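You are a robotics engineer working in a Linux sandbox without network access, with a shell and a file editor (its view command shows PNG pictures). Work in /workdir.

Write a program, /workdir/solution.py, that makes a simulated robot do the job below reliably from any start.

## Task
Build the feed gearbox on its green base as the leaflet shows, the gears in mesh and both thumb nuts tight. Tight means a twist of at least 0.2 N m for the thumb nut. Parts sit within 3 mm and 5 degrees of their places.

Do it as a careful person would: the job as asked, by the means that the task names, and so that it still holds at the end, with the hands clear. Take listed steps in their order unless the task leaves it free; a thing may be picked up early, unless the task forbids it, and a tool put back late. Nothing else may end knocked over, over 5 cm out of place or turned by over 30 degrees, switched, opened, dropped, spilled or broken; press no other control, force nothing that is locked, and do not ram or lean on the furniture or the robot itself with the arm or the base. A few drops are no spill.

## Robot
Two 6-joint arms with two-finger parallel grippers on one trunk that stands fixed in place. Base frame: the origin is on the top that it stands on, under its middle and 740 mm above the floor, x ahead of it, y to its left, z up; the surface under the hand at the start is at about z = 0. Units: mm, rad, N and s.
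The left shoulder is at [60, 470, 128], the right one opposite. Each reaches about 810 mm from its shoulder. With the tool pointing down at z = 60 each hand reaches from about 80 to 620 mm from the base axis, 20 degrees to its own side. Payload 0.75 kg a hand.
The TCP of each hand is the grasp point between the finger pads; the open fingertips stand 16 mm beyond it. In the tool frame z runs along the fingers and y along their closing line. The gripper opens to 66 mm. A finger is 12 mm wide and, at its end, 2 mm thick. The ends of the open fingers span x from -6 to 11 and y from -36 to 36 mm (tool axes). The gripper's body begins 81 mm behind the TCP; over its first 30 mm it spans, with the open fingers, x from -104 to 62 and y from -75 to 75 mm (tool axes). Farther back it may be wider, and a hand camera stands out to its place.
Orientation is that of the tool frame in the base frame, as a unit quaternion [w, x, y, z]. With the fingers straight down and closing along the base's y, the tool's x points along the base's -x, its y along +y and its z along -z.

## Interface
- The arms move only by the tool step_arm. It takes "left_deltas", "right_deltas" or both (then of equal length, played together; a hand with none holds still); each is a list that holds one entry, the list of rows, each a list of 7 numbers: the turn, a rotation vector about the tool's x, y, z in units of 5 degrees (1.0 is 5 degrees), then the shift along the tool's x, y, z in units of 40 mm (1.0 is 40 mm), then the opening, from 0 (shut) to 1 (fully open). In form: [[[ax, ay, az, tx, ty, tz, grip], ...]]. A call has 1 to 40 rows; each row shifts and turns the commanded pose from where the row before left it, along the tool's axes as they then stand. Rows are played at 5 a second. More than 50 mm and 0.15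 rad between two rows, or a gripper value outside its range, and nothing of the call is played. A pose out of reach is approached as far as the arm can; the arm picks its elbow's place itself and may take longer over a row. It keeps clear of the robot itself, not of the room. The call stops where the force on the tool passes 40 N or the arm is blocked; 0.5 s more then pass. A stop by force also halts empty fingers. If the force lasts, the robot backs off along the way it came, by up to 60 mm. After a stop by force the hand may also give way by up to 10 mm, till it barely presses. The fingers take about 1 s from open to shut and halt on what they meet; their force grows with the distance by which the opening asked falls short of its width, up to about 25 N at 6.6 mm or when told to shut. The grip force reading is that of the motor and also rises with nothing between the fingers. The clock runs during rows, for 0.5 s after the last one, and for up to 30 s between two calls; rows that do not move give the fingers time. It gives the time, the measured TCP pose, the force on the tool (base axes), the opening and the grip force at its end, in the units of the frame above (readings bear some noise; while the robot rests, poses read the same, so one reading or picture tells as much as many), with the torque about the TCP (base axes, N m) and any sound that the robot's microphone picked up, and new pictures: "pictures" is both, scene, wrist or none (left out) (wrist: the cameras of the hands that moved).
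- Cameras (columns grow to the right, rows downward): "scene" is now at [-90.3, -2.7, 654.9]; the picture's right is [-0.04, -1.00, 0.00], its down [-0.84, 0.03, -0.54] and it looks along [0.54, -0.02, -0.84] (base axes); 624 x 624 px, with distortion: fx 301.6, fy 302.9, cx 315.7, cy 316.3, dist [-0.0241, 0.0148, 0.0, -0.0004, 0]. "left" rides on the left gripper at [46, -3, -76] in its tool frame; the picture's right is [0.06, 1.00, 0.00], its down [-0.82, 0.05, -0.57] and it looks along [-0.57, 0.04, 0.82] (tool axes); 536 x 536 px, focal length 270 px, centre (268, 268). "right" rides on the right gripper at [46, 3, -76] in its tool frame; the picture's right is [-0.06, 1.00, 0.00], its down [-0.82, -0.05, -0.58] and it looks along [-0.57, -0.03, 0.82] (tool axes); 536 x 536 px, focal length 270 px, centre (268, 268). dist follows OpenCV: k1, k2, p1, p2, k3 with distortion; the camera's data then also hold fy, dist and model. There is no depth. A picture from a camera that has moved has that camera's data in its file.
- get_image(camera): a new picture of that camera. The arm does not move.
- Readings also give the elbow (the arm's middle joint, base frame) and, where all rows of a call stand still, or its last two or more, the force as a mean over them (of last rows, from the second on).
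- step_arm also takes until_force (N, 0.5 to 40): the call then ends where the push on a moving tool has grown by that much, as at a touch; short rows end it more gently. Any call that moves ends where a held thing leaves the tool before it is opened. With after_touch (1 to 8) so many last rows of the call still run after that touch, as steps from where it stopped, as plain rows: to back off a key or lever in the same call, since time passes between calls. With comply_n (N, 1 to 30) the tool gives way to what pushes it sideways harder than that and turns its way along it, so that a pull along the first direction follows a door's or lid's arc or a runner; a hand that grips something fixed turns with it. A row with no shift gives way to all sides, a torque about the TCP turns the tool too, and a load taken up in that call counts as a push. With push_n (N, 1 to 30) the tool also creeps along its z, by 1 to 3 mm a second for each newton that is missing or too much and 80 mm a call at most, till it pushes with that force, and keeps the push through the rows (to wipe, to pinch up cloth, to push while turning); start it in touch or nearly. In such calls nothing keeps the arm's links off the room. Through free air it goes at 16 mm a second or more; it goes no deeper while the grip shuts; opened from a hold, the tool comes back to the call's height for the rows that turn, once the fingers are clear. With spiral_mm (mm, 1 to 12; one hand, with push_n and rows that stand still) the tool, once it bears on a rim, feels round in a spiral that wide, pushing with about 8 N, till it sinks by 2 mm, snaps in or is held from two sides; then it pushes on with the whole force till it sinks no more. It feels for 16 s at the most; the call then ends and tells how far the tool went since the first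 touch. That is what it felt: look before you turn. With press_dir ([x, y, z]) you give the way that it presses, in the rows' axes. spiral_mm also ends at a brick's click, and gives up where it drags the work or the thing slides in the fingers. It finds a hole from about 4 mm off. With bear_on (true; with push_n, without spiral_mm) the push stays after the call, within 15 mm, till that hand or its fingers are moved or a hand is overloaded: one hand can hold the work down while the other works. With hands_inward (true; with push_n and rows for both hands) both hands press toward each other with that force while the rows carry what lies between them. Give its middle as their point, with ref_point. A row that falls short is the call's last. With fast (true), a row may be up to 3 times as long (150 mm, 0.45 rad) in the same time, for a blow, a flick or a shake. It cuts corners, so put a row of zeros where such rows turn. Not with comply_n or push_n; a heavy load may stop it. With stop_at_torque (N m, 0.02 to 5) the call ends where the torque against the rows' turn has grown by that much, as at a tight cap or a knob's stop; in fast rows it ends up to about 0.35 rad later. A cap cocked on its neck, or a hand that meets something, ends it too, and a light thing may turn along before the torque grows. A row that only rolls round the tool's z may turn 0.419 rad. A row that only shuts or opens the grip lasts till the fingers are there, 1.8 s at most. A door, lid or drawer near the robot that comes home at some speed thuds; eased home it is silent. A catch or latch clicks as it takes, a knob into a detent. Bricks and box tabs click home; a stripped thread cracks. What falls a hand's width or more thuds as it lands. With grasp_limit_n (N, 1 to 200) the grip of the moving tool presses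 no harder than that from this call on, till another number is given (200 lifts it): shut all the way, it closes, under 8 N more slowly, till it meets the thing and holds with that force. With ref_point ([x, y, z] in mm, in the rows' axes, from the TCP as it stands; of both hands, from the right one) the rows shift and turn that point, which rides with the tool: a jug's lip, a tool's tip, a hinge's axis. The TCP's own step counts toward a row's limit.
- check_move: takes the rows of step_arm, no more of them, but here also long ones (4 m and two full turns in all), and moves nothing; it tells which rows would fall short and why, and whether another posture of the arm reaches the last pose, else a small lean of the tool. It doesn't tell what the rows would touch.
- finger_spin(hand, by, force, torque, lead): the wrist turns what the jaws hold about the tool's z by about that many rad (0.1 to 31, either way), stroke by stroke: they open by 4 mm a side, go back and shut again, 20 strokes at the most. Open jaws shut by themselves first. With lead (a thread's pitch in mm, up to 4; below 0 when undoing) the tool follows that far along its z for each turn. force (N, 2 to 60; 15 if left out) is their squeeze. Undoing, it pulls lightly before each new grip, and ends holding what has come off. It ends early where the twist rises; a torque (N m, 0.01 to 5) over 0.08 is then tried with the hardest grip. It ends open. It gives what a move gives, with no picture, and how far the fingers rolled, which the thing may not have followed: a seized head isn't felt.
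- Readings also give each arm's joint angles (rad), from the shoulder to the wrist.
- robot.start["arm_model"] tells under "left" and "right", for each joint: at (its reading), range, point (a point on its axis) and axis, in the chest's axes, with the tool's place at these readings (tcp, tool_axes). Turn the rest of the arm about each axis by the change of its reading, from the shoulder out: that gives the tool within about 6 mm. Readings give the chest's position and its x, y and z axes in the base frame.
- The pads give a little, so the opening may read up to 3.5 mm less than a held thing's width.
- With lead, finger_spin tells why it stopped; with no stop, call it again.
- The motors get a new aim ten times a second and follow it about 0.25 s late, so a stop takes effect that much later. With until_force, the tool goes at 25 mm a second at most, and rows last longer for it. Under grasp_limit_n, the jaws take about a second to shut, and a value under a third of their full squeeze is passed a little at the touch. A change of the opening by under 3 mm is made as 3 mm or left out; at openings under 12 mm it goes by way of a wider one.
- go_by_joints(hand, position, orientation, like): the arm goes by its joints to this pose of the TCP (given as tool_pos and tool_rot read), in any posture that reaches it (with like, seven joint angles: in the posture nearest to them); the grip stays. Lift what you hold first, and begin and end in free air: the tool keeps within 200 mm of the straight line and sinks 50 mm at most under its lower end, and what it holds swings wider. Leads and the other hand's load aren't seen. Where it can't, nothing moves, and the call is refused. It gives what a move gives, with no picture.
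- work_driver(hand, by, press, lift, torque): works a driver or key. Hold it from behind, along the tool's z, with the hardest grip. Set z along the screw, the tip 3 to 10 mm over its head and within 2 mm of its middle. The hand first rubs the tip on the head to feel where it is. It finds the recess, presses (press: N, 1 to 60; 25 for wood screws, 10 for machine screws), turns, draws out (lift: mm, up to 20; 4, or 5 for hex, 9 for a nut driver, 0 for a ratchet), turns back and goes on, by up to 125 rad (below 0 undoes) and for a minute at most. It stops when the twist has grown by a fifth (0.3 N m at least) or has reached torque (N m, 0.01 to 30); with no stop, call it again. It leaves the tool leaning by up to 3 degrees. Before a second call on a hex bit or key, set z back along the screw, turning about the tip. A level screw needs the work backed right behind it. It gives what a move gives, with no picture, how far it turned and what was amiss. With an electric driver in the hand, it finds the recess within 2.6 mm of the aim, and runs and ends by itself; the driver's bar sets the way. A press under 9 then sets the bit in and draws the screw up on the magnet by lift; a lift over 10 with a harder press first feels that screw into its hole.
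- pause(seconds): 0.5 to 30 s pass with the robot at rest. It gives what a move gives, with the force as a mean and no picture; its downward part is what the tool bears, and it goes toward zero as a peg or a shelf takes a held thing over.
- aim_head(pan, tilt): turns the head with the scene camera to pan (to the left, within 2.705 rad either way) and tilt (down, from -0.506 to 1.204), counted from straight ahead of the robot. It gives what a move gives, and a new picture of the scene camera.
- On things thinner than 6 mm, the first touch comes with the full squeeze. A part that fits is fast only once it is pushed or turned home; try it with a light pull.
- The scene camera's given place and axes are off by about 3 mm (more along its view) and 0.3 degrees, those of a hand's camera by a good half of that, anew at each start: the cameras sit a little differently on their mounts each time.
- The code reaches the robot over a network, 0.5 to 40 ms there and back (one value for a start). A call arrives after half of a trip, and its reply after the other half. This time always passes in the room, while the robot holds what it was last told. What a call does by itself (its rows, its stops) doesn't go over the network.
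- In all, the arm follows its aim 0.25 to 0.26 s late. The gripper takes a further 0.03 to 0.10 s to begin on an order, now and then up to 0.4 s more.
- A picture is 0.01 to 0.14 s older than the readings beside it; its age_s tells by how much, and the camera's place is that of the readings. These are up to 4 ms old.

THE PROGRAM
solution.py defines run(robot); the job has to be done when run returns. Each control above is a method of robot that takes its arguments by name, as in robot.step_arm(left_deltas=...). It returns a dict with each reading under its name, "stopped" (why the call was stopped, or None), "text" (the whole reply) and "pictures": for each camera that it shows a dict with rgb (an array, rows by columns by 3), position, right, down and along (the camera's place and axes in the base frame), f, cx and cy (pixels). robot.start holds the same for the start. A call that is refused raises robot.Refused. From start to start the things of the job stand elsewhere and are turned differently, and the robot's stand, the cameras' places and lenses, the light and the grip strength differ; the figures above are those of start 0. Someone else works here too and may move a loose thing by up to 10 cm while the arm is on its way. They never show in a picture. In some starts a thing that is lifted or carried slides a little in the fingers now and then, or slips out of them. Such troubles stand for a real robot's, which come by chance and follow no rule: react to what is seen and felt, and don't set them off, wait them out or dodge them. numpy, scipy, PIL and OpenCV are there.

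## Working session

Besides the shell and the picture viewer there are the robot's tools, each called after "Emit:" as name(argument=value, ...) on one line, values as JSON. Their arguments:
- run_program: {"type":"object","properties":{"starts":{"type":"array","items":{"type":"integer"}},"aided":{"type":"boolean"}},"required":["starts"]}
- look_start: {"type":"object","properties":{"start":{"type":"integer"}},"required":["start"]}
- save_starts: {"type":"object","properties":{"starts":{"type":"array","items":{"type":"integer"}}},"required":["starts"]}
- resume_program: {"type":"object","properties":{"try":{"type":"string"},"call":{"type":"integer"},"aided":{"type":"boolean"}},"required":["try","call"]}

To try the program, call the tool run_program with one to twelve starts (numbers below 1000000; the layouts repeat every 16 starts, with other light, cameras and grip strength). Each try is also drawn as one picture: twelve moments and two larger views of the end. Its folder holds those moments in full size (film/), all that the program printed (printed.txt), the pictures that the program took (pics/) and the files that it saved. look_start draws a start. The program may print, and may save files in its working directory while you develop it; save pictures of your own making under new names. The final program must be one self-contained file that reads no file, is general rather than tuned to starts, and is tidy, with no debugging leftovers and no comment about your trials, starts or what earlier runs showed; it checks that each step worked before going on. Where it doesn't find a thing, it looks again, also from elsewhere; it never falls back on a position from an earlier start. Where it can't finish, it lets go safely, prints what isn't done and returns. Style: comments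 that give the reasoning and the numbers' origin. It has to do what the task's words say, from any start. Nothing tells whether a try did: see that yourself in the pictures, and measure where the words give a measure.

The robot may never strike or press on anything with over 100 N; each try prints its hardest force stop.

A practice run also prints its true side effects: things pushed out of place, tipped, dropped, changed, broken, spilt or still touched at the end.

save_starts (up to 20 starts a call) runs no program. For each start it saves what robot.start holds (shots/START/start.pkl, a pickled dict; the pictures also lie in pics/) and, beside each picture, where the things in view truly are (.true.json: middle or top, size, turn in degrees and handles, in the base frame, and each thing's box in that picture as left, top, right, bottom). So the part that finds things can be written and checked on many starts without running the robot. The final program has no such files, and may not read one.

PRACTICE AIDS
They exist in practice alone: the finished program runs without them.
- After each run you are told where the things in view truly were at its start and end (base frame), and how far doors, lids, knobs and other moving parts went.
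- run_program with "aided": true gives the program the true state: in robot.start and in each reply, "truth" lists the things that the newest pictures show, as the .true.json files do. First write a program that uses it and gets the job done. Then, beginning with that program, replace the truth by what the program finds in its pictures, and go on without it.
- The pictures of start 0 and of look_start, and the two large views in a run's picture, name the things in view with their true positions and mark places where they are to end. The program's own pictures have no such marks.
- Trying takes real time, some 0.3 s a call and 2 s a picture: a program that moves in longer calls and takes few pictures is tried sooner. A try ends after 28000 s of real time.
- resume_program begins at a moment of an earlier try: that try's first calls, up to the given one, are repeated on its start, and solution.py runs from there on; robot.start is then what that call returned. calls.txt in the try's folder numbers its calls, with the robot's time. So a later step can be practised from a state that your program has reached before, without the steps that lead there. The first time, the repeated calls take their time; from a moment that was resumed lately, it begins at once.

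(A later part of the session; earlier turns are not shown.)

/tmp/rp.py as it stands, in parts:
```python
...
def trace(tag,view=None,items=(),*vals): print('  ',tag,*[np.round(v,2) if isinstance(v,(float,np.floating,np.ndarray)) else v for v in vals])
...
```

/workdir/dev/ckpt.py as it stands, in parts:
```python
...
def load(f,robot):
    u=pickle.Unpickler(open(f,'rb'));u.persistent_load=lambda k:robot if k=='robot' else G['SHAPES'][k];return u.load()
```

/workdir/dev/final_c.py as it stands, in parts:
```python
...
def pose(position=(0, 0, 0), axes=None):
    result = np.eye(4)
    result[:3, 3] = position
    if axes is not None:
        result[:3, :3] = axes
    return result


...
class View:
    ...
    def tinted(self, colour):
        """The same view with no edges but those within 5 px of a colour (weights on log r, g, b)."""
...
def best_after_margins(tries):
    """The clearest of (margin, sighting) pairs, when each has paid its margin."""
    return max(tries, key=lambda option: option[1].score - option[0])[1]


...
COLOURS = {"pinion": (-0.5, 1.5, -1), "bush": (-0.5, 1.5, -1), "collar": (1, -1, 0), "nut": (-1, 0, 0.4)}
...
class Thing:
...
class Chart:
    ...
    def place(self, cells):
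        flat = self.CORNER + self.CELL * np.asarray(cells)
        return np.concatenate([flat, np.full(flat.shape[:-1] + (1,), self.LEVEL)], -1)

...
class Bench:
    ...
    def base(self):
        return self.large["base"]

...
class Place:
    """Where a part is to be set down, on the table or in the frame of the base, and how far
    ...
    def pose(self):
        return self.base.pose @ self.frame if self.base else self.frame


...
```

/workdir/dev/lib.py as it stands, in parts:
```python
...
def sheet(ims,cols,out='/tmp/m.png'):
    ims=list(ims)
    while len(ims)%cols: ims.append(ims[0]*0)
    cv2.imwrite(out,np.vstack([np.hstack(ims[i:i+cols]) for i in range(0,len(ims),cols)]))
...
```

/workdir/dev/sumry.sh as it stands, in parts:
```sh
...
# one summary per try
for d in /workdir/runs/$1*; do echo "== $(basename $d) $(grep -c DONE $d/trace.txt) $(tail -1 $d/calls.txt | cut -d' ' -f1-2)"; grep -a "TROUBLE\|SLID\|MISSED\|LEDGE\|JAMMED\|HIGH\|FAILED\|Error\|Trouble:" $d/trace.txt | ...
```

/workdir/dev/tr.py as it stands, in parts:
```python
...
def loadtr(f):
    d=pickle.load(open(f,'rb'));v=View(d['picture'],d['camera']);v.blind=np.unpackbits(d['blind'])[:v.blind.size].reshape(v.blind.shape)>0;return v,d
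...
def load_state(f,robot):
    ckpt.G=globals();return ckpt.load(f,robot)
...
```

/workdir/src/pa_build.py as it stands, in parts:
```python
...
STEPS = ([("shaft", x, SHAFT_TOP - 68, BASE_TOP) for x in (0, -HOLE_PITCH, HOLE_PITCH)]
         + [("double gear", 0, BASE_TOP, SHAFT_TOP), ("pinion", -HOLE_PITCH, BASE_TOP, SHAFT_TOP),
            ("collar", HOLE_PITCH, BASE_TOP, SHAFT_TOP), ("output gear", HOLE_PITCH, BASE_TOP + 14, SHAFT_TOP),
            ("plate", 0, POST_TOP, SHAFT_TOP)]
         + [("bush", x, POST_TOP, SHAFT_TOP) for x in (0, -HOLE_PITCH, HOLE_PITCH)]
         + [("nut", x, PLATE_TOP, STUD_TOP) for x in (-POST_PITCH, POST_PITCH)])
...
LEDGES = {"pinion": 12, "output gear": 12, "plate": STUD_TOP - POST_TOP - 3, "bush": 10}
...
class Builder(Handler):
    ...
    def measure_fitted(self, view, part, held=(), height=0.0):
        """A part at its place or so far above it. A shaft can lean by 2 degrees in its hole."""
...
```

Emit:
run_program(starts=[1,2,3,4,9,11], aided=true)

```text
start 1: the program ran to its end; ended at 1291 s after 434 calls; force stops 0; side effects: none; picture: runs/054_start1/film.png
truly, at the start (base frame, mm): gear shaft middle [120.0, 312.0, 38.0], turned -63.0 degrees; flanged bush middle [64.0, 282.0, 30.0], turned -63.0 degrees; gear shaft middle [146.0, 262.0, 38.0], turned -63.0 degrees; flanged bush middle [89.0, 232.0, 30.0], turned -63.0 degrees; gear shaft middle [172.0, 212.0, 38.0], turned -63.0 degrees; flanged bush middle [115.0, 183.0, 30.0], turned -63.0 degrees; small pinion middle [315.0, -76.0, 13.0], turned 118.0 degrees; double gear middle [87.0, -241.0, 13.0], turned 165.0 degrees; spacer collar middle [201.0, -403.0, 7.0], turned -177.0 degrees; output gear middle [384.0, -289.0, 6.0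], turned 33.0 degrees; bearing plate middle [359.0, 88.0, 25.0], turned -113.0 degrees; thumb nut middle [280.0, -209.0, 19.0], turned 171.0 degrees; thumb nut middle [246.0, -318.0, 19.0], turned -70.0 degrees; plate rest middle [359.0, 88.0, 10.0], turned -113.0 degrees; gear board middle [271.0, -253.0, 5.0], turned -92.0 degrees; gearbox base middle [230.0, 0.0, 35.0], turned -90.0 degrees
truly, at the end (base frame, mm): gear shaft middle [230.0, -41.0, 40.0], turned -135.0 degrees; flanged bush middle [230.0, -41.0, 59.0], turned -46.0 degrees; gear shaft middle [230.0, 40.0, 40.0], turned -61.0 degrees; flanged bush middle [230.0, 40.0, 59.0], turned -60.0 degrees; gear shaft middle [230.0, 0.0, 40.0], turned -63.0 degrees; flanged bush middle [230.0, -1.0, 59.0], turned -60.0 degrees; small pinion middle [230.0, 40.0, 35.0], turned 141.0 degrees; double gear middle [230.0, -1.0, 35.0], turned -118.0 degrees; output gear middle [230.0, -41.0, 42.0], turned 78.0 degrees; bearing plate middle [230.0, -1.0, 54.0], turned -91.0 degrees; thumb nut middle [230.0, 92.0, 68.0], turned -153.0 degrees; thumb nut middle [229.0, -92.0, 68.0], turned 74.0 degrees; gear board middle [271.0, -253.0, 5.0], turned -92.0 degrees; shaft board middle [117.0, 248.0, 10.0], turned -62.0 degrees; plate rest middle [358.0, 89.0, 10.0], turned -113.0 degrees
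Trouble with the double gear: it slipped out of the fingers.

start 2: the program ran to its end; ended at 1505 s after 557 calls; force stops 0; side effects: none; picture: runs/054_start2/film.png
truly, at the start (base frame, mm): gear shaft middle [354.0, 368.0, 38.0], turned -125.0 degrees; flanged bush middle [302.0, 405.0, 30.0], turned -125.0 degrees; gear shaft middle [322.0, 323.0, 38.0], turned -125.0 degrees; flanged bush middle [269.0, 360.0, 30.0], turned -125.0 degrees; gear shaft middle [289.0, 277.0, 38.0], turned -125.0 degrees; flanged bush middle [237.0, 314.0, 30.0], turned -125.0 degrees; small pinion middle [161.0, -291.0, 13.0], turned 157.0 degrees; double gear middle [219.0, -125.0, 23.0], turned 91.0 degrees; spacer collar middle [401.0, -142.0, 7.0], turned -88.0 degrees; output gear middle [274.0, -350.0, 6.0], turned -134.0 degrees; bearing plate middle [344.0, 99.0, 25.0], turned -109.0 degrees; thumb nut middle [293.0, -158.0, 19.0], turned 174.0 degrees; thumb nut middle [93.0, 25.0, 9.0], turned 27.0 degrees; gear board middle [281.0, -154.0, 5.0], turned -94.0 degrees; plate rest middle [344.0, 99.0, 10.0], turned -109.0 degrees; gearbox base middle [230.0, 100.0, 35.0], turned -90.0 degrees
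truly, at the end (base frame, mm): gear shaft middle [230.0, 140.0, 40.0], turned -165.0 degrees; flanged bush middle [230.0, 59.0, 59.0], turned 179.0 degrees; gear shaft middle [230.0, 59.0, 40.0], turned -97.0 degrees; flanged bush middle [230.0, 140.0, 59.0], turned -151.0 degrees; gear shaft middle [230.0, 100.0, 40.0], turned -150.0 degrees; flanged bush middle [230.0, 100.0, 59.0], turned -150.0 degrees; small pinion middle [230.0, 140.0, 35.0], turned 41.0 degrees; double gear middle [230.0, 100.0, 35.0], turned 116.0 degrees; output gear middle [230.0, 59.0, 42.0], turned -90.0 degrees; bearing plate middle [230.0, 100.0, 54.0], turned -91.0 degrees; thumb nut middle [229.0, 8.0, 68.0], turned -45.0 degrees; thumb nut middle [231.0, 192.0, 68.0], turned 154.0 degrees; shaft board middle [295.0, 341.0, 10.0], turned -125.0 degrees; gear board middle [281.0, -154.0, 5.0], turned -94.0 degrees; gearbox base middle [230.0, 100.0, 35.0], turned -91.0 degrees; plate rest middle [344.0, 99.0, 10.0], turned -109.0 degrees
Trouble with the shaft: it slipped out of the fingers.
Trouble with the nut: it slipped out of the fingers.

start 3: the program ran to its end; ended at 2307 s after 734 calls; force stops 0; side effects: none; picture: runs/054_start3/film.png
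truly, at the start (base frame, mm): gear shaft middle [267.0, 330.0, 38.0], turned -59.0 degrees; flanged bush middle [212.0, 297.0, 30.0], turned -59.0 degrees; gear shaft middle [296.0, 282.0, 38.0], turned -59.0 degrees; flanged bush middle [241.0, 249.0, 30.0], turned -59.0 degrees; gear shaft middle [325.0, 234.0, 38.0], turned -59.0 degrees; flanged bush middle [270.0, 201.0, 30.0], turned -59.0 degrees; small pinion middle [140.0, -341.0, 13.0], turned 128.0 degrees; double gear middle [409.0, -342.0, 13.0], turned 121.0 degrees; spacer collar middle [288.0, -288.0, 17.0], turned -6.0 degrees; output gear middle [111.0, -239.0, 6.0], turned 67.0 degrees; bearing plate middle [336.0, -12.0, 25.0], turned -83.0 degrees; thumb nut middle [322.0, -151.0, 19.0], turned 85.0 degrees; thumb nut middle [420.0, -101.0, 9.0], turned -92.0 degrees; gear board middle [256.0, -250.0, 5.0], turned -91.0 degrees; plate rest middle [336.0, -12.0, 10.0], turned -83.0 degrees; shaft board middle [269.0, 266.0, 10.0], turned -59.0 degrees
truly, at the end (base frame, mm): 
Trouble with the shaft: it slipped out of the fingers.
Trouble with the shaft: it slipped out of the fingers.
Trouble with the shaft: no hand can get at it.
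Trouble with the shaft: no hand can get at it.
Trouble with the pinion: it slipped out of the fingers.
Trouble with the collar: it slipped out of the fingers.
Trouble with the nut: it slipped out of the fingers.
Trouble with the nut: the right arm fell short of its goal.
Trouble with the nut: the right arm fell short of its goal.
Trouble with the nut: the right arm fell short of its goal.
Trouble with the nut: the right arm fell short of its goal.
Trouble with the nut: the right arm fell short of its goal.
Trouble with the nut: the right arm fell short of its goal.
Trouble with the nut: the right arm fell short of its goal.
Trouble with the nut: the right arm fell short of its goal.
Trouble with the nut: the right arm fell short of its goal.
Trouble with the nut: the right arm fell short of its goal.
Trouble with the nut: the right arm fell short of its goal.

start 4: the program ran to its end; ended at 1195 s after 422 calls; force stops 0; side effects: none; picture: runs/054_start4/film.png
truly, at the start (base frame, mm): gear shaft middle [320.0, 406.0, 38.0], turned -70.0 degrees; flanged bush middle [260.0, 384.0, 30.0], turned -70.0 degrees; gear shaft middle [339.0, 353.0, 38.0], turned -70.0 degrees; flanged bush middle [279.0, 331.0, 30.0], turned -70.0 degrees; gear shaft middle [358.0, 300.0, 38.0], turned -70.0 degrees; flanged bush middle [298.0, 279.0, 30.0], turned -70.0 degrees; small pinion middle [193.0, -246.0, 23.0], turned -95.0 degrees; double gear middle [407.0, -164.0, 13.0], turned 145.0 degrees; spacer collar middle [94.0, -102.0, 7.0], turned 20.0 degrees; output gear middle [393.0, -307.0, 6.0], turned -23.0 degrees; bearing plate middle [383.0, 56.0, 25.0], turned -95.0 degrees; thumb nut middle [274.0, -234.0, 19.0], turned 122.0 degrees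; thumb nut middle [186.0, -169.0, 19.0], turned -155.0 degrees; gear board middle [260.0, -150.0, 5.0], turned -90.0 degrees; plate rest middle [383.0, 56.0, 10.0], turned -95.0 degrees; gearbox base middle [230.0, 100.0, 35.0], turned -90.0 degrees
truly, at the end (base frame, mm): flanged bush middle [230.0, 60.0, 59.0], turned -105.0 degrees; gear shaft middle [231.0, 141.0, 40.0], turned -105.0 degrees; flanged bush middle [231.0, 141.0, 59.0], turned -104.0 degrees; gear shaft middle [230.0, 100.0, 40.0], turned -106.0 degrees; small pinion middle [231.0, 141.0, 35.0], turned -157.0 degrees; double gear middle [231.0, 100.0, 35.0], turned 167.0 degrees; output gear middle [230.0, 60.0, 42.0], turned 21.0 degrees; bearing plate middle [230.0, 100.0, 54.0], turned -91.0 degrees; thumb nut middle [229.0, 8.0, 68.0], turned -82.0 degrees; thumb nut middle [231.0, 192.0, 68.0], turned -133.0 degrees; shaft board middle [308.0, 343.0, 10.0], turned -70.0 degrees; gear board middle [260.0, -150.0, 5.0], turned -90.0 degrees; leaflet middle [560.0, 185.0, 133.0], turned -96.0 degrees; gearbox base middle [230.0, 100.0, 35.0], turned -90.0 degrees
Trouble with the pinion: it slipped out of the fingers.
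Trouble with the bush: it slipped out of the fingers.
Trouble with the bush: it slipped out of the fingers.

start 9: the program ran to its end; ended at 3183 s after 953 calls; force stops 0; side effects: none; picture: runs/054_start9/film.png
truly, at the start (base frame, mm): gear shaft middle [173.0, 337.0, 38.0], turned -91.0 degrees; flanged bush middle [109.0, 338.0, 30.0], turned -91.0 degrees; gear shaft middle [172.0, 281.0, 38.0], turned -91.0 degrees; flanged bush middle [108.0, 282.0, 30.0], turned -91.0 degrees; gear shaft middle [171.0, 225.0, 38.0], turned -91.0 degrees; flanged bush middle [107.0, 226.0, 30.0], turned -91.0 degrees; small pinion middle [391.0, -90.0, 13.0], turned -51.0 degrees; double gear middle [187.0, -130.0, 22.0], turned 139.0 degrees; spacer collar middle [436.0, -231.0, 7.0], turned -123.0 degrees; output gear middle [107.0, -261.0, 6.0], turned -5.0 degrees; bearing plate middle [359.0, 68.0, 25.0], turned -69.0 degrees; thumb nut middle [168.0, -276.0, 9.0], turned 13.0 degrees; thumb nut middle [403.0, -154.0, 9.0], turned -46.0 degrees; plate rest middle [359.0, 68.0, 10.0], turned -69.0 degrees; gear board middle [269.0, -198.0, 5.0], turned -90.0 degrees; leaflet middle [596.0, 87.0, 133.0], turned -77.0 degrees
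truly, at the end (base frame, mm): gear shaft middle [230.0, 9.0, 40.0], turned 72.0 degrees; flanged bush middle [109.0, 338.0, 30.0], turned -91.0 degrees; gear shaft middle [230.0, 90.0, 40.0], turned -89.0 degrees; flanged bush middle [108.0, 282.0, 30.0], turned -91.0 degrees; gear shaft middle [230.0, 50.0, 40.0], turned -91.0 degrees; flanged bush middle [107.0, 226.0, 30.0], turned -91.0 degrees; small pinion middle [230.0, 90.0, 35.0], turned -29.0 degrees; double gear middle [230.0, 50.0, 35.0], turned 141.0 degrees; output gear middle [230.0, 9.0, 42.0], turned -7.0 degrees; bearing plate middle [300.0, 55.0, 5.0], turned -87.0 degrees; thumb nut middle [168.0, -276.0, 9.0], turned 13.0 degrees; thumb nut middle [403.0, -154.0, 9.0], turned -46.0 degrees; shaft board middle [140.0, 282.0, 10.0], turned -91.0 degrees; gear board middle [269.0, -198.0, 5.0], turned -90.0 degrees
Trouble with the shaft: it slipped out of the fingers.
Trouble with the double gear: it slipped out of the fingers.
Trouble with the collar: it slipped out of the fingers.
Trouble with the plate: it slipped out of the fingers.
Trouble with the plate: it could not be picked up.
Trouble with the plate: it could not be picked up.
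Trouble with the plate: it could not be picked up.
Trouble with the plate: it could not be picked up.
Trouble with the plate: it could not be picked up.
Trouble with the plate: it could not be picked up.
Trouble with the plate: it could not be picked up.
Trouble with the plate: it could not be picked up.
Trouble with the plate: it could not be picked up.
Trouble with the plate: it could not be picked up.
Trouble with the plate: it could not be picked up.

start 11: the program ran to its end; ended at 1863 s after 593 calls; force stops 0; side effects: none; picture: runs/054_start11/film.png
truly, at the start (base frame, mm): gear shaft middle [280.0, 317.0, 38.0], turned -103.0 degrees; flanged bush middle [217.0, 332.0, 30.0], turned -103.0 degrees; gear shaft middle [267.0, 263.0, 38.0], turned -103.0 degrees; flanged bush middle [205.0, 277.0, 30.0], turned -103.0 degrees; gear shaft middle [254.0, 208.0, 38.0], turned -103.0 degrees; flanged bush middle [192.0, 223.0, 30.0], turned -103.0 degrees; small pinion middle [377.0, -232.0, 13.0], turned 33.0 degrees; double gear middle [51.0, -224.0, 13.0], turned -12.0 degrees; spacer collar middle [35.0, -154.0, 7.0], turned 130.0 degrees; output gear middle [250.0, -275.0, 16.0], turned -99.0 degrees; bearing plate middle [346.0, -6.0, 25.0], turned -83.0 degrees; thumb nut middle [427.0, -317.0, 9.0], turned 115.0 degrees; thumb nut middle [247.0, -414.0, 9.0], turned 48.0 degrees; gear board middle [260.0, -250.0, 5.0], turned -90.0 degrees; gearbox base middle [230.0, 0.0, 35.0], turned -90.0 degrees; plate rest middle [346.0, -6.0, 10.0], turned -83.0 degrees
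truly, at the end (base frame, mm): gear shaft middle [230.0, -40.0, 40.0], turned -151.0 degrees; flanged bush middle [229.0, -40.0, 59.0], turned -136.0 degrees; gear shaft middle [230.0, 41.0, 40.0], turned -135.0 degrees; flanged bush middle [230.0, 41.0, 59.0], turned -120.0 degrees; gear shaft middle [230.0, 0.0, 40.0], turned -128.0 degrees; flanged bush middle [203.0, 74.0, 34.0], turned -89.0 degrees; small pinion middle [230.0, 40.0, 35.0], turned 178.0 degrees; double gear middle [230.0, 0.0, 35.0], turned -41.0 degrees; output gear middle [229.0, -40.0, 42.0], turned -76.0 degrees; bearing plate middle [229.0, 1.0, 54.0], turned -90.0 degrees; thumb nut middle [230.0, 92.0, 68.0], turned 175.0 degrees; thumb nut middle [229.0, -92.0, 68.0], turned -154.0 degrees; shaft board middle [235.0, 271.0, 10.0], turned -103.0 degrees; gear board middle [260.0, -250.0, 5.0], turned -90.0 degrees
Trouble with the shaft: it slipped out of the fingers.
Trouble with the pinion: it slipped out of the fingers.
Trouble with the pinion: it was not found.
Trouble with the bush: it slipped out of the fingers.
Trouble with the nut: it slipped out of the fingers.
```

```bash
cd /workdir; cp dev/final_c.py solution.py; for s in 3 9 11; do echo "=== $s"; grep -a "DROP\|TROUBLE\|DONE\|EXC" runs/054_start$s/trace.txt | sed 's/  */ /g' | cut -c1-120 | uniq -f2 | head -20; done; for s in 1 2 4; do echo "=== $s"; grep -a "DROP\|DONE\|EXC" runs/054_start$s/trace.txt | sed 's/  */ /g' | cut -c1-120; done
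```

```text
=== 3
018 c27 DROP shaft [282.59 80.24 105.63]
019 c29 TROUBLE it slipped out of the fingers
062 c69 DROP shaft [243.01 69.35 114.17]
063 c71 TROUBLE it slipped out of the fingers
088 c96 TROUBLE no hand can get at it
242 c282 DROP pinion [ 214.07 -155.17 123.46]
243 c284 TROUBLE it slipped out of the fingers
276 c326 DROP collar [ 280.86 -162.71 94.58]
277 c328 TROUBLE it slipped out of the fingers
450 c561 DROP nut [278.37 -81.95 106.53]
451 c563 TROUBLE it slipped out of the fingers
846 c654 TROUBLE the right arm fell short of its goal
1229 c734 EXC Traceback (most recent call last):
 try: b.prepare();b.build();trace("DONE");b.withdraw()
=== 9
046 c60 DROP shaft [239.89 138.24 156.01]
047 c62 TROUBLE it slipped out of the fingers
098 c123 DROP double gear [209.72 -26.39 125.02]
099 c125 TROUBLE it slipped out of the fingers
171 c223 DROP collar [259.39 -5.66 109.93]
172 c225 TROUBLE it slipped out of the fingers
249 c324 DROP plate [291.14 51.85 100.14]
250 c326 TROUBLE it slipped out of the fingers
294 c393 TROUBLE it could not be picked up
670 c953 EXC Traceback (most recent call last):
 try: b.prepare();b.build();trace("DONE");b.withdraw()
=== 11
018 c27 DROP shaft [256.54 78.98 118.69]
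019 c29 TROUBLE it slipped out of the fingers
106 c119 DROP pinion [308.68 -40.31 111.11]
107 c121 TROUBLE it slipped out of the fingers
536 c220 TROUBLE it was not found
624 c333 DROP bush [228.28 38.06 115.2 ]
625 c335 TROUBLE it slipped out of the fingers
741 c492 DROP nut [ 262.57 -165.62 100.45]
742 c494 TROUBLE it slipped out of the fingers
809 c592 DONE 
=== 1
060 c81 DROP double gear [174.61 -61.64 124.26]
334 c433 DONE 
=== 2
032 c45 DROP shaft [257.86 162.34 109.28]
262 c337 DROP nut [201.73 187.88 103.39]
396 c556 DONE 
=== 4
077 c102 DROP pinion [245.06 88.62 119.63]
159 c204 DROP bush [266.71 158.65 115.47]
171 c220 DROP bush [229.67 142.31 123.98]
303 c421 DONE 
```

```bash
cd /workdir; sed -n 618,660p runs/054_start11/trace.txt | sed 's/  */ /g' | cut -c1-190; cat /tmp/v1.py /tmp/v2.py 2>/dev/null
```

```text
618 c324 released 0.88 212 [-0.73 -0.06 0.2 ] T[1, 3, -1] tilt 0
619 c326 survey [('bush', [192, 216]), ('bush', [205, 270]), ('bush', [218, 325])]
620 c327 examine bush bush 0.86 111 [191.04 220.02 19.73] 0.15 T[1, 4, 0] tilt 0
621 c328 examine bush bush 0.90 114 [190.51 220.5 19.62] 0.64 T[1, 3, 0] tilt 0
622 c331 closed 22.90 [-0.85 -0.36 0.19]
623 c332 hold bush 0.77 0.77 [ 0.23 -0.04 -0.1 -0.37 0.68 0.02] 22.90 T[1, 3, -1] tilt 0
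624 c333 DROP bush [228.28 38.06 115.2 ]
625 c335 TROUBLE it slipped out of the fingers
626 c339 suspects [[190, 220, 19], [211, 69, 22], [213, 32, 22], [228, 36, 22]]
627 c340 register 0.85 163 [-0.39 0.67 -0.56 0.04 -0.01 -0.01]
628 c340 released 0.62 50 [-0.5 -0.65 -0.48] T[-25, 77, -24] tilt 90
629 c342 survey [('bush', [205, 270]), ('bush', [218, 325])]
630 c343 ways [(1, 0.95, 109), (72, np.float64(0.37), 147), (90, np.float64(0.26), 154), (179, np.float64(0.49), 162)]
631 c343 examine bush bush 0.95 109 [202.87 274.61 20.71] 0.61 T[1, 3, -1] tilt 0
632 c344 ways [(1, 0.88, 110), (74, np.float64(0.32), 153), (91, np.float64(0.32), 151), (179, np.float64(0.46), 164)]
633 c344 examine bush bush 0.88 110 [203.18 275.55 20.73] 0.76 T[1, 3, -1] tilt 0
634 c347 closed 22.90 [ 0.54 0.09 -0.09]
635 c348 hold bush 0.86 0.86 [ 0.42 -0.05 -0.04 0.11 -0.03 0.22] 22.90 T[0, 3, -1] tilt 0
636 c349 hold bush 0.85 0.85 [ 0.2 -0.23 0.7 -0.24 -0.07 -0.47] 22.90 T[1, 3, 0] tilt 1
637 c349 register 0.83 119 [ 0.58 -0.58 0.29 -0.01 -0.04 0.03]
638 c350 hold bush 0.87 0.87 [ 0.51 -0.02 0.56 0.05 -0.49 0.1 ] 22.90 T[1, 3, -1] tilt 1
639 c350 register 0.85 125 [-0.18 0.24 0.04 -0.05 0.03 -0.07]
640 c355 above [ 0.7 0.58 26.6 ] 0.05 [ 1.5 -4.7 -0.6]
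641 c356 sink 17 r1.6 [ 0.4 -0.07 16.17] 0.12 [ 0.5 -0.6 2. ]
642 c357 sink 12 r0.0 [ 0.41 -0.24 12.26] 0.10 [ 1.3 -1.4 1.2]
643 c358 sink 2 r1.0 [ 0.31 -0.5 3.64] 0.29 [0.5 1.3 2.8]
644 c359 sink -4 r0.0 [ 0.35 -0.67 0.84] 0.18 [ 1.1 -0.4 10.8]
645 c361 register 0.84 125 [-0.11 -0.15 -0.04 -0. -0. 0.08]
646 c361 released 0.96 78 [ 0.05 -0.31 2.53] T[1, 3, -3] tilt 0
647 c363 survey [('bush', [218, 325])]
648 c364 ways [(0, 0.92, 111), (73, np.float64(0.35), 143), (90, np.float64(0.28), 166), (180, np.float64(0.52), 164)]
649 c364 examine bush bush 0.92 111 [215.45 329.69 20.68] 0.38 T[1, 3, -1] tilt 0
650 c365 ways [(0, 0.91, 116), (73, np.float64(0.29), 143), (91, np.float64(0.34), 153), (179, np.float64(0.52), 157)]
651 c365 examine bush bush 0.91 116 [214.93 329.69 21.12] 0.41 T[1, 3, -1] tilt 0
652 c369 closed 22.20 [1.53 0.03 1.12]
653 c370 hold bush 0.80 0.80 [ 0.28 -0.07 0.8 -0.26 -0.38 0.01] 22.20 T[0, 3, 0] tilt 0
654 c371 hold bush 0.79 0.79 [ 0.04 0.03 1.53 0.09 0.35 -0.02] 22.20 T[1, 4, 0] tilt 2
655 c371 register 0.87 108 [ 0.43 -0.15 0.11 -0.07 0.16 -0.06]
656 c373 hold bush 0.77 0.77 [ 0.17 0.06 1.28 -0.06 0.61 -0.04] 22.20 T[1, 3, 0] tilt 0
657 c373 register 0.89 104 [-0.13 -0.31 0.06 0.04 -0.02 -0.03]
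658 c378 above [-0.22 1.07 28.25] 0.27 [-0.5 1.8 1.5]
659 c379 sink 17 r1.6 [ 4.09 1.3 24.55] 1.28 [-1.8 6.3 8. ]
660 c379 MISSED 
for f in('lib','aid','tr'): exec(open(f'/workdir/dev/{f}.py').read())
ims=[]
for a in sys.argv[1:]:
    d,n=a.split(':');v,p=loadtr(f'/workdir/runs/{d}/tr/{int(n):03d}.pkl');k,F=p['items'][0]
    c=Thing(k,F).middle;ims.append(label(draw(v,[(SHAPES[k],F)],c,65,4),a))
sheet(ims,3)
for f in('lib','aid','tr'): exec(open(f'/workdir/dev/{f}.py').read())
ims=[]
for a in sys.argv[2:]:
    im=cv2.imread(f'/workdir/runs/{sys.argv[1]}/tr/{int(a):03d}.jpg');ims.append(cv2.resize(im[150:1000,110:960],(520,520),interpolation=cv2.INTER_AREA))
sheet(ims,3)
```

```bash
cd /workdir; cat > /tmp/emp.py <<'E'
for f in('lib','aid','tr'): exec(open(f'/workdir/dev/{f}.py').read())
import re,collections
R=collections.defaultdict(list)
class B(Builder):
    def __init__(s): s.robot_parts=[];s.loose=[]
def score(b,v,kind,place):
    part=Thing(kind,place.pose);part.place=place
    return best_after_margins([(0.1*(h>0),b.measure_fitted(v,part,height=h)) for h in {0,LEDGES.get(kind,6)}])
for d in sorted(glob.glob('/workdir/runs/048_*')+glob.glob('/workdir/runs/054_*')+glob.glob('/workdir/runs/043_*')[:6]):
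    L=open(d+'/trace.txt',errors='ignore').read().split('\n')
    for i,l in enumerate(L):
        if ' released ' not in l or ' register ' not in L[i-1]: continue
        lost=any('suspects' in x for x in L[i-3:i])
        v,p=loadtr(f"{d}/tr/{L[i-1].split()[0]}.pkl");b=B();b.large={'base':Thing('base',p['items'][0][1])};b.fitted=[Thing(k,F) for k,F in p['items'][1:]]
        n=len(b.fitted)
        for k,tag in [(n,'LOST' if lost else 'there')]+([] if lost else [(n+1,'empty')]):
            if k>=13: continue
            kind,x,z,e=STEPS[k];place=Place(kind,pose([x,0,z]),b.base,e-z)
            if tag=='empty':
                pk,px,pz,_=STEPS[n];b.fitted.append(Thing(pk,b.base.pose@pose([px,0,pz])))
            s=score(b,v,kind,place);t=score(b,v.tinted(COLOURS[kind]),kind,place) if kind in COLOURS else s
            if s.count>25: R[kind,tag].append((s.score,t.score,s.count))
for k in sorted(R):
    a=np.array(R[k]);print(k,len(a),'plain',np.percentile(a[:,0],[0,10,50,90,100]),'tint',np.percentile(a[:,1],[0,10,50,90,100]),'n',a[:,2].min())
E
cd /tmp; python3 /tmp/emp.py
```

```text
('bush', 'LOST') 3 plain [0.56 0.57 0.61 0.86 0.92] tint [0.   0.   0.   0.73 0.92] n 49.0
('bush', 'empty') 55 plain [0.03 0.09 0.3  0.47 0.52] tint [0.   0.   0.   0.23 0.3 ] n 37.0
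('bush', 'there') 63 plain [0.37 0.88 0.94 0.96 0.96] tint [0.   0.28 0.81 0.95 0.96] n 45.0
('collar', 'LOST') 2 plain [0.19 0.21 0.28 0.35 0.37] tint [0. 0. 0. 0. 0.] n 49.0
('collar', 'empty') 3 plain [0.17 0.17 0.18 0.23 0.24] tint [0. 0. 0. 0. 0.] n 32.0
('collar', 'there') 23 plain [0.83 0.9  0.93 0.97 0.97] tint [0.83 0.83 0.91 0.96 0.97] n 36.0
('double gear', 'LOST') 3 plain [0.03 0.03 0.03 0.03 0.03] tint [0.03 0.03 0.03 0.03 0.03] n 221.0
('double gear', 'empty') 24 plain [0.01 0.01 0.01 0.03 0.05] tint [0.01 0.01 0.01 0.03 0.05] n 104.0
('double gear', 'there') 23 plain [0.67 0.74 0.82 0.87 0.89] tint [0.67 0.74 0.82 0.87 0.89] n 189.0
('nut', 'LOST') 3 plain [0.04 0.04 0.05 0.05 0.05] tint [0.   0.01 0.02 0.04 0.04] n 111.0
('nut', 'empty') 3 plain [-0.04 -0.04 -0.03 -0.02 -0.02] tint [-0.04 -0.03 -0.03 -0.02 -0.02] n 119.0
('output gear', 'LOST') 1 plain [0.07 0.07 0.07 0.07 0.07] tint [0.07 0.07 0.07 0.07 0.07] n 156.0
('output gear', 'empty') 23 plain [-0.02  0.04  0.06  0.1   0.1 ] tint [-0.02  0.04  0.06  0.1   0.1 ] n 99.0
('output gear', 'there') 22 plain [0.54 0.56 0.62 0.71 0.73] tint [0.54 0.56 0.62 0.71 0.73] n 145.0
('pinion', 'LOST') 3 plain [0.02 0.03 0.06 0.09 0.09] tint [0.   0.01 0.05 0.06 0.06] n 83.0
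('pinion', 'empty') 23 plain [-0.04 -0.02  0.04  0.11  0.13] tint [-0.    0.    0.03  0.06  0.09] n 64.0
('pinion', 'there') 23 plain [0.64 0.66 0.72 0.78 0.8 ] tint [0.6  0.61 0.68 0.77 0.8 ] n 84.0
('plate', 'LOST') 1 plain [0.15 0.15 0.15 0.15 0.15] tint [0.15 0.15 0.15 0.15 0.15] n 201.0
('plate', 'empty') 22 plain [-0.02 -0.    0.04  0.17  0.19] tint [-0.02 -0.    0.04  0.17  0.19] n 164.0
('plate', 'there') 21 plain [0.81 0.82 0.84 0.88 0.89] tint [0.81 0.82 0.84 0.88 0.89] n 192.0
('shaft', 'LOST') 5 plain [-0.   -0.    0.    0.09  0.13] tint [-0.   -0.    0.    0.09  0.13] n 98.0
('shaft', 'empty') 39 plain [-0.14 -0.04  0.06  0.14  0.24] tint [-0.14 -0.04  0.06  0.14  0.24] n 50.0
('shaft', 'there') 72 plain [0.58 0.69 0.76 0.83 0.86] tint [0.58 0.69 0.76 0.83 0.86] n 96.0
```

```bash
cd /workdir; sed -n 450,456p runs/054_start3/trace.txt | sed 's/  */ /g' | cut -c1-170; echo ...; sed -n 457,850p runs/054_start3/trace.txt | grep -av "ways\|hunt nut .* 0\.[0-3][0-9] " | sed 's/  */ /g' | cut -c1-260 | tail -25; echo; sed -n 249,262p runs/054_start9/trace.txt | sed 's/  */ /g' | cut -c1-170
```

```text
450 c561 DROP nut [278.37 -81.95 106.53]
451 c563 TROUBLE it slipped out of the fingers
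452 c567 suspects [[413, -100, 1], [379, -48, 0], [383, -70, 0], [375, -26, 0], [308, -77, 20], [278, -82, 0]]
453 c569 register 0.77 105 [-0.22 -1.07 1.27 0.2 -0.31 -0.27]
454 c569 released 0.04 112 [-0.09 -0.08 -0.03] T[60, 11, 23] tilt 1
455 c573 ways [(0, 0.09, 109), (46, np.float64(0.17), 161), (90, np.float64(0.09), 191), (180, np.float64(0.1), 162)]
456 c573 hunt nut [ 413.74 -100.41 9.84] 0.17 161 [448.59 -82.68 11.84] 46.03 T[-164, 1, 80] tilt 1
...
471 c578 survey [('nut', [326, -80]), ('nut', [262, -561])]
472 c579 asked True 8.65 0.00 [ 99.87 -299.52 22.5 ]
474 c580 examine nut nut 0.54 149 [323.38 -78.54 36.67] 179.62 T[-38, -3, 64] tilt 1
475 c582 survey [('nut', [308, -75]), ('nut', [262, -561])]
478 c583 examine nut nut 0.40 162 shaft 0.22 125 [320.92 -84.26 36.7 ] 179.49 T[-36, 2, 64] tilt 1
479 c585 survey [('nut', [262, -561])]
482 c586 examine nut nut 0.13 112 shaft 0.07 127 [ 269.63 -560.12 -0.02] 0.09 T[15, 478, 84] tilt 1
483 c591 survey [('nut', [308, -75])]
486 c592 examine nut nut 0.10 189 shaft 0.11 97 [322.84 -89.87 33.51] 89.81 T[-32, 14, 58] tilt 1
502 c595 hunt nut [230. 0. 30.5] 0.56 20 [237.61 -44.61 33.82] 46.04 T[47, -37, 58] tilt 1
544 c600 hunt nut [ 480. -150. 8.5] 0.41 35 [ 472.95 -164.77 11.83] 46.07 T[-188, 83, 80] tilt 1
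554 c601 hunt nut [180. 50. 30.5] 0.96 70 [214.39 43.12 35.03] 90.70 T[16, 49, 33] tilt 0
582 c604 hunt nut [ 430. -100. 8.5] 0.59 12 [ 480.25 -127.28 12.12] 46.06 T[-195, 45, 80] tilt 1
596 c605 hunt nut [230. 50. 30.5] 0.78 11 [227.87 22.84 35.55] 89.99 T[2, 69, 32] tilt 0
606 c606 hunt nut [330. 50. 28.5] 0.55 21 [312.09 52.06 10.15] 11.46 T[-82, 40, 58] tilt 0
638 c613 hunt nut [480. -50. 8.5] 0.48 17 [479.59 -70.35 13.57] 89.97 T[-195, -12, 78] tilt 1
648 c615 hunt nut [180. 100. 30.5] 0.54 77 [211.96 77.81 35.65] 90.16 T[18, 14, 32] tilt 0
672 c617 hunt nut [480. 0. 8.5] 0.61 52 [484.28 34.63 11.81] 45.99 T[-199, -117, 80] tilt 1
780 c636 hunt nut [ 30. -350. 8.5] 0.55 109 [ 7.71 -388.33 13.01] 91.70 T[277, 306, 79] tilt 1
845 c654 SHORT right [29. 30. 31. 31. 32. 33. 34. 35. 36. 37. 38. 39. 40. 35. 30. 19. 8. 8.] [ 1.74 -0.48 2.3 0.04 1.64 -2.91] [ 1.47 -0.39 2.23 -0.04 1.63 -2.99] [ 29. -331. 157.] clock: 1927.2
846 c654 TROUBLE the right arm fell short of its goal
847 c655 SHORT right [52. 52. 57. 62. 62. 60. 59. 58. 56. 55. 53. 52. 50. 49. 48. 47. 46. 45. 44. 44. 43. 43. 43. 43. 44. 44. 45. 46. 48. 49. 51. 53. 55. 57. 60. 63. 66. 69. 72. 76.] [ 0.37 -0.28 1.96 -0.05 1.53 -7.16] [ 1.47 -0.39 2.23 -0.04 1.63 -2.99] [ 304
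848 c655 TROUBLE the right arm fell short of its goal
849 c656 SHORT right [52. 52. 57. 61. 62. 60. 59. 58. 56. 55. 53. 52. 50. 49. 48. 47. 46. 45. 44. 44. 43. 43. 43. 43. 44. 44. 45. 46. 47. 49. 51. 53. 55. 57. 60. 63. 66. 69. 72. 76.] [ 0.37 -0.28 1.96 -0.05 1.53 -7.16] [ 1.47 -0.39 2.23 -0.05 1.63 -2.99] [ 304
850 c656 TROUBLE the right arm fell short of its goal

249 c324 DROP plate [291.14 51.85 100.14]
250 c326 TROUBLE it slipped out of the fingers
251 c330 suspects [[358, 71, 20], [416, -16, 0], [291, 155, 0], [352, 167, 0], [295, -38, 0], [290, 52, 0]]
252 c331 register 0.80 180 [-0.51 1.54 0.53 -0.06 -0.31 0.03]
253 c331 released 0.15 201 [-0.01 -0.07 -0.81] T[71, 3, -49] tilt 0
254 c333 survey [('plate', [287, 55])]
255 c334 examine plate plate 0.97 256 [299.81 57.09 0.8 ] 0.35 T[0, -2, -1] tilt 0
256 c336 survey [('plate', [299, 57])]
257 c337 examine plate plate 0.97 266 [299.97 56.75 -0.35] 1.46 T[0, -2, 0] tilt 0
258 c339 survey [('plate', [299, 56])]
259 c340 examine plate plate 0.97 259 [299.42 55.62 1.68] 2.52 T[0, -1, -2] tilt 0
260 c342 survey [('plate', [299, 55])]
261 c343 examine plate plate 0.97 295 [299.07 56.78 -0.55] 1.54 T[1, -2, 1] tilt 0
262 c345 survey [('plate', [299, 56])]
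```

```bash
cd /workdir; python3 - <<'E'
for f in('lib','aid','tr'): exec(open(f'/workdir/dev/{f}.py').read())
f=open('runs/054_start3/short.pkl','rb');S=[]
while True:
    try:S.append(pickle.load(f))
    except EOFError:break
print(len(S))
for s in S[:3]:
    print(s[0],len(s[1]),s[3][:700].replace('\n',' | '));print(np.array(s[1])[::4,:3,3].round().tolist());print(s[2][::4].round(2).tolist())
b,*_=load_state(sorted(glob.glob('runs/054_start3/ck/*trouble*'))[-2],None);print(b.arms[1].limits,b.arms[1].angles)
im=[cv2.resize(cv2.imread(f'runs/054_start3/tr/{n}.jpg'),(520,520)) for n in (474,478)]+[cv2.resize(cv2.imread(sorted(glob.glob('runs/054_start3/pics/*scene.png'))[-1])[120:460,150:490],(520,520))]
sheet(im,3)
E
```

```text
11
right 18 clock: 1927.2 | left_tool_pos: [294.1, 475.7, 213.8] | left_tool_rot: [-0.012, 0.035, 0.999, -0.015] | left_wrist_force: [-2.2, -0.3, -1.9] | left_wrist_torque: [-0.02, -0.07, -0.04] | left_finger_gap: 66.1 | left_grip_force: 0.1 | left_joint angles: [-0.049, -0.394, 0.0, 2.014, 0.028, 1.548, -0.12] | left_elbow: [0.0, 467.0, 428.0] | right_tool_pos: [86.0, -305.4, 160.1] | right_tool_rot: [0.132, 0.78, 0.604, -0.097] | right_wrist_force: [-2.1, 5.0, 1.4] | right_wrist_torque: [0.1, -0.26, -0.89] | right_finger_gap: 66.1 | right_grip_force: 0.1 | right_joint angles: [1.466, -0.391, 0.0, 2.229, -0.044, 1.63, -2.991] | right_elbow: [53.9, -528.9, 428.0] | right hand out of reach, approached as far as the arm can: row 14 (row 1
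[[152.0, -301.0, 173.0], [130.0, -301.0, 168.0], [108.0, -304.0, 164.0], [89.0, -309.0, 159.0], [29.0, -331.0, 157.0]]
[[1.12, -0.38, 2.15, -0.04, 1.6, -2.35], [1.23, -0.39, 2.18, -0.05, 1.61, -2.6], [1.34, -0.4, 2.21, -0.05, 1.61, -2.85], [1.46, -0.41, 2.24, -0.05, 1.62, -3.1], [1.74, -0.48, 2.3, 0.04, 1.64, -2.91]]
right 40 clock: 1928.2 | left_tool_pos: [293.8, 475.8, 213.6] | left_tool_rot: [-0.013, 0.035, 0.999, -0.015] | left_wrist_force: [-1.6, -0.7, -0.8] | left_wrist_torque: [-0.01, -0.07, -0.05] | left_finger_gap: 66.1 | left_grip_force: 0.0 | left_joint angles: [-0.049, -0.394, 0.0, 2.014, 0.028, 1.552, -0.12] | left_elbow: [0.0, 467.0, 428.0] | right_tool_pos: [86.2, -305.6, 160.1] | right_tool_rot: [0.133, 0.779, 0.605, -0.096] | right_wrist_force: [-2.6, 2.9, 0.5] | right_wrist_torque: [0.06, -0.23, -0.92] | right_finger_gap: 66.1 | right_grip_force: 0.0 | right_joint angles: [1.466, -0.391, 0.0, 2.229, -0.044, 1.63, -2.991] | right_elbow: [53.9, -528.9, 428.0] | right hand out of reach, approached as far as the arm can: row 1 (row 
[[113.0, -300.0, 164.0], [151.0, -302.0, 167.0], [169.0, -304.0, 171.0], [187.0, -307.0, 175.0], [205.0, -313.0, 178.0], [224.0, -320.0, 182.0], [242.0, -330.0, 186.0], [260.0, -341.0, 190.0], [277.0, -355.0, 194.0], [293.0, -371.0, 198.0]]
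[[1.36, -0.37, 2.2, -0.08, 1.62, -3.1], [1.18, -0.35, 2.16, -0.1, 1.61, -3.01], [1.09, -0.34, 2.14, -0.1, 1.6, -2.76], [1.0, -0.33, 2.12, -0.09, 1.59, -2.52], [0.9, -0.33, 2.09, -0.08, 1.58, -2.28], [0.81, -0.32, 2.07, -0.08, 1.58, -2.04], [0.72, -0.31, 2.05, -0.07, 1.57, -1.79], [0.63, -0.3, 2.02, -0.07, 1.56, -1.55], [0.53, -0.3, 2.0, -0.06, 1.55, -1.31], [0.44, -0.29, 1.98, -0.05, 1.54, -1.06]]
right 40 clock: 1929.2 | left_tool_pos: [293.8, 475.8, 213.5] | left_tool_rot: [-0.013, 0.035, 0.999, -0.015] | left_wrist_force: [-3.0, 0.4, -3.0] | left_wrist_torque: [0.02, -0.09, -0.06] | left_finger_gap: 66.1 | left_grip_force: 0.0 | left_joint angles: [-0.049, -0.393, 0.0, 2.014, 0.028, 1.552, -0.12] | left_elbow: [0.0, 467.0, 428.0] | right_tool_pos: [86.5, -306.2, 159.8] | right_tool_rot: [0.134, 0.779, 0.605, -0.096] | right_wrist_force: [-3.6, 2.8, 0.7] | right_wrist_torque: [-0.03, -0.31, -0.96] | right_finger_gap: 66.1 | right_grip_force: 0.1 | right_joint angles: [1.466, -0.391, 0.0, 2.229, -0.047, 1.63, -2.991] | right_elbow: [53.9, -528.9, 428.0] | right hand out of reach, approached as far as the arm can: row 1 (row 1
[[114.0, -300.0, 164.0], [152.0, -303.0, 167.0], [169.0, -304.0, 171.0], [187.0, -308.0, 175.0], [205.0, -313.0, 178.0], [224.0, -320.0, 182.0], [242.0, -330.0, 186.0], [260.0, -342.0, 190.0], [277.0, -355.0, 194.0], [293.0, -371.0, 198.0]]
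[[1.36, -0.37, 2.2, -0.08, 1.62, -3.1], [1.18, -0.35, 2.16, -0.11, 1.61, -3.01], [1.09, -0.34, 2.14, -0.1, 1.6, -2.77], [1.0, -0.34, 2.12, -0.09, 1.59, -2.52], [0.9, -0.33, 2.09, -0.09, 1.58, -2.28], [0.81, -0.32, 2.07, -0.08, 1.58, -2.04], [0.72, -0.31, 2.05, -0.07, 1.57, -1.79], [0.63, -0.3, 2.02, -0.07, 1.56, -1.55], [0.53, -0.3, 2.0, -0.06, 1.55, -1.31], [0.44, -0.29, 1.98, -0.05, 1.54, -1.06]]Traceback (most recent call last):
  File "<stdin>", line 9, in <module>
  File "<string>", line 29, in load_state
  File "/workdir/dev/ckpt.py", line 20, in load
    u=pickle.Unpickler(open(f,'rb'));u.persistent_load=lambda k:robot if k=='robot' else G['SHAPES'][k];return u.load()
                                                                                                               ~~~~~~^^
  File "/workdir/dev/ckpt.py", line 3, in mk
    def mk(n): return G[n].__new__(G[n])
                      ~^^^
KeyError: 'Dropper'
```

View /tmp/m.png

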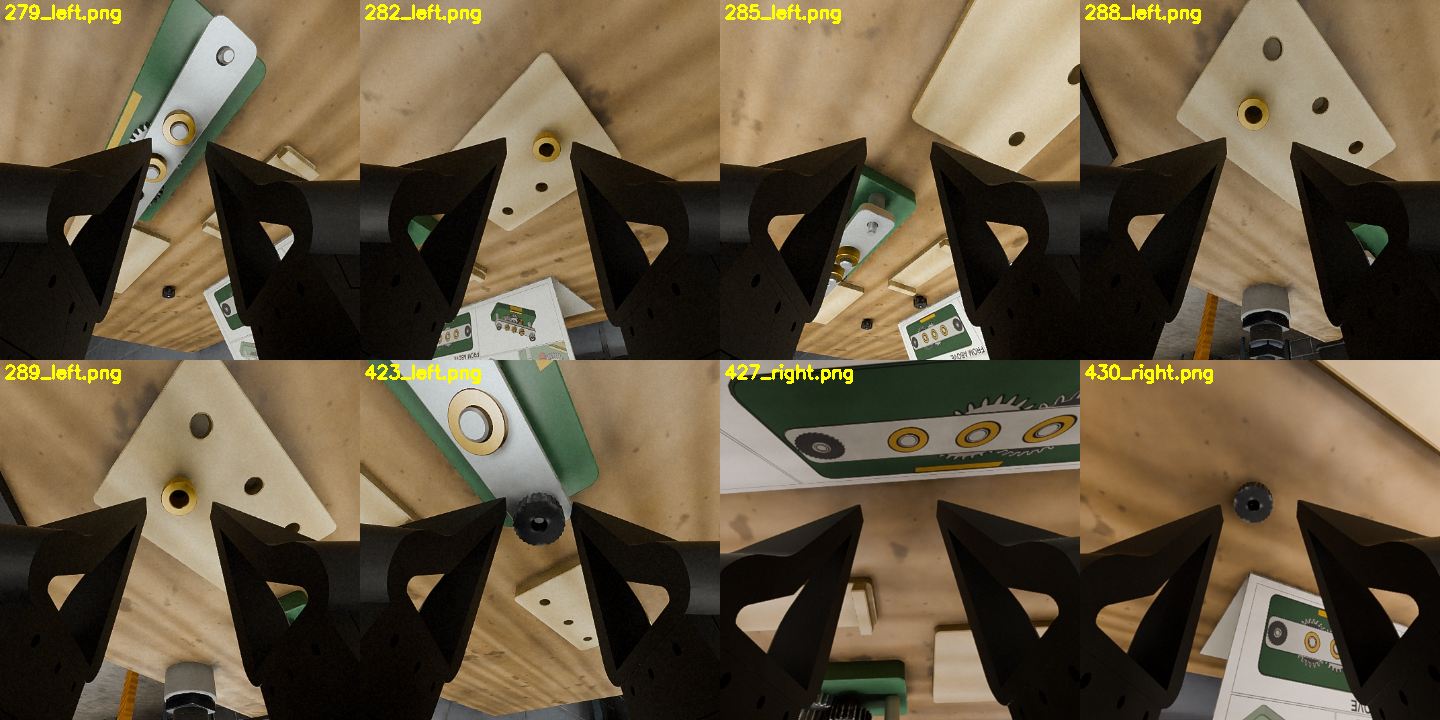

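```bash
cd /workdir; python3 - <<'E'
for f in('lib','aid','tr'): exec(open(f'/workdir/dev/{f}.py').read())
Dropper=Builder
b,*_=load_state(sorted(glob.glob('runs/054_start3/ck/*trouble*'))[-2],None);print(b.arms[1].limits,b.arms[1].angles)
im=[cv2.resize(cv2.imread(f'runs/054_start3/tr/{n}.jpg'),(520,520)) for n in (474,478)]+[cv2.resize(cv2.imread(sorted(glob.glob('runs/054_start3/pics/*scene.png'))[-1])[200:440,210:450],(520,520))]
sheet(im,3)
E
```

```text
[[-3.05 -1.82  0.03 -3.05 -1.83 -3.05]
 [ 3.05  1.22  3.11  3.05  2.2   3.05]] [ 1.34 -0.45  2.25 -0.06  1.63 -2.99]
```

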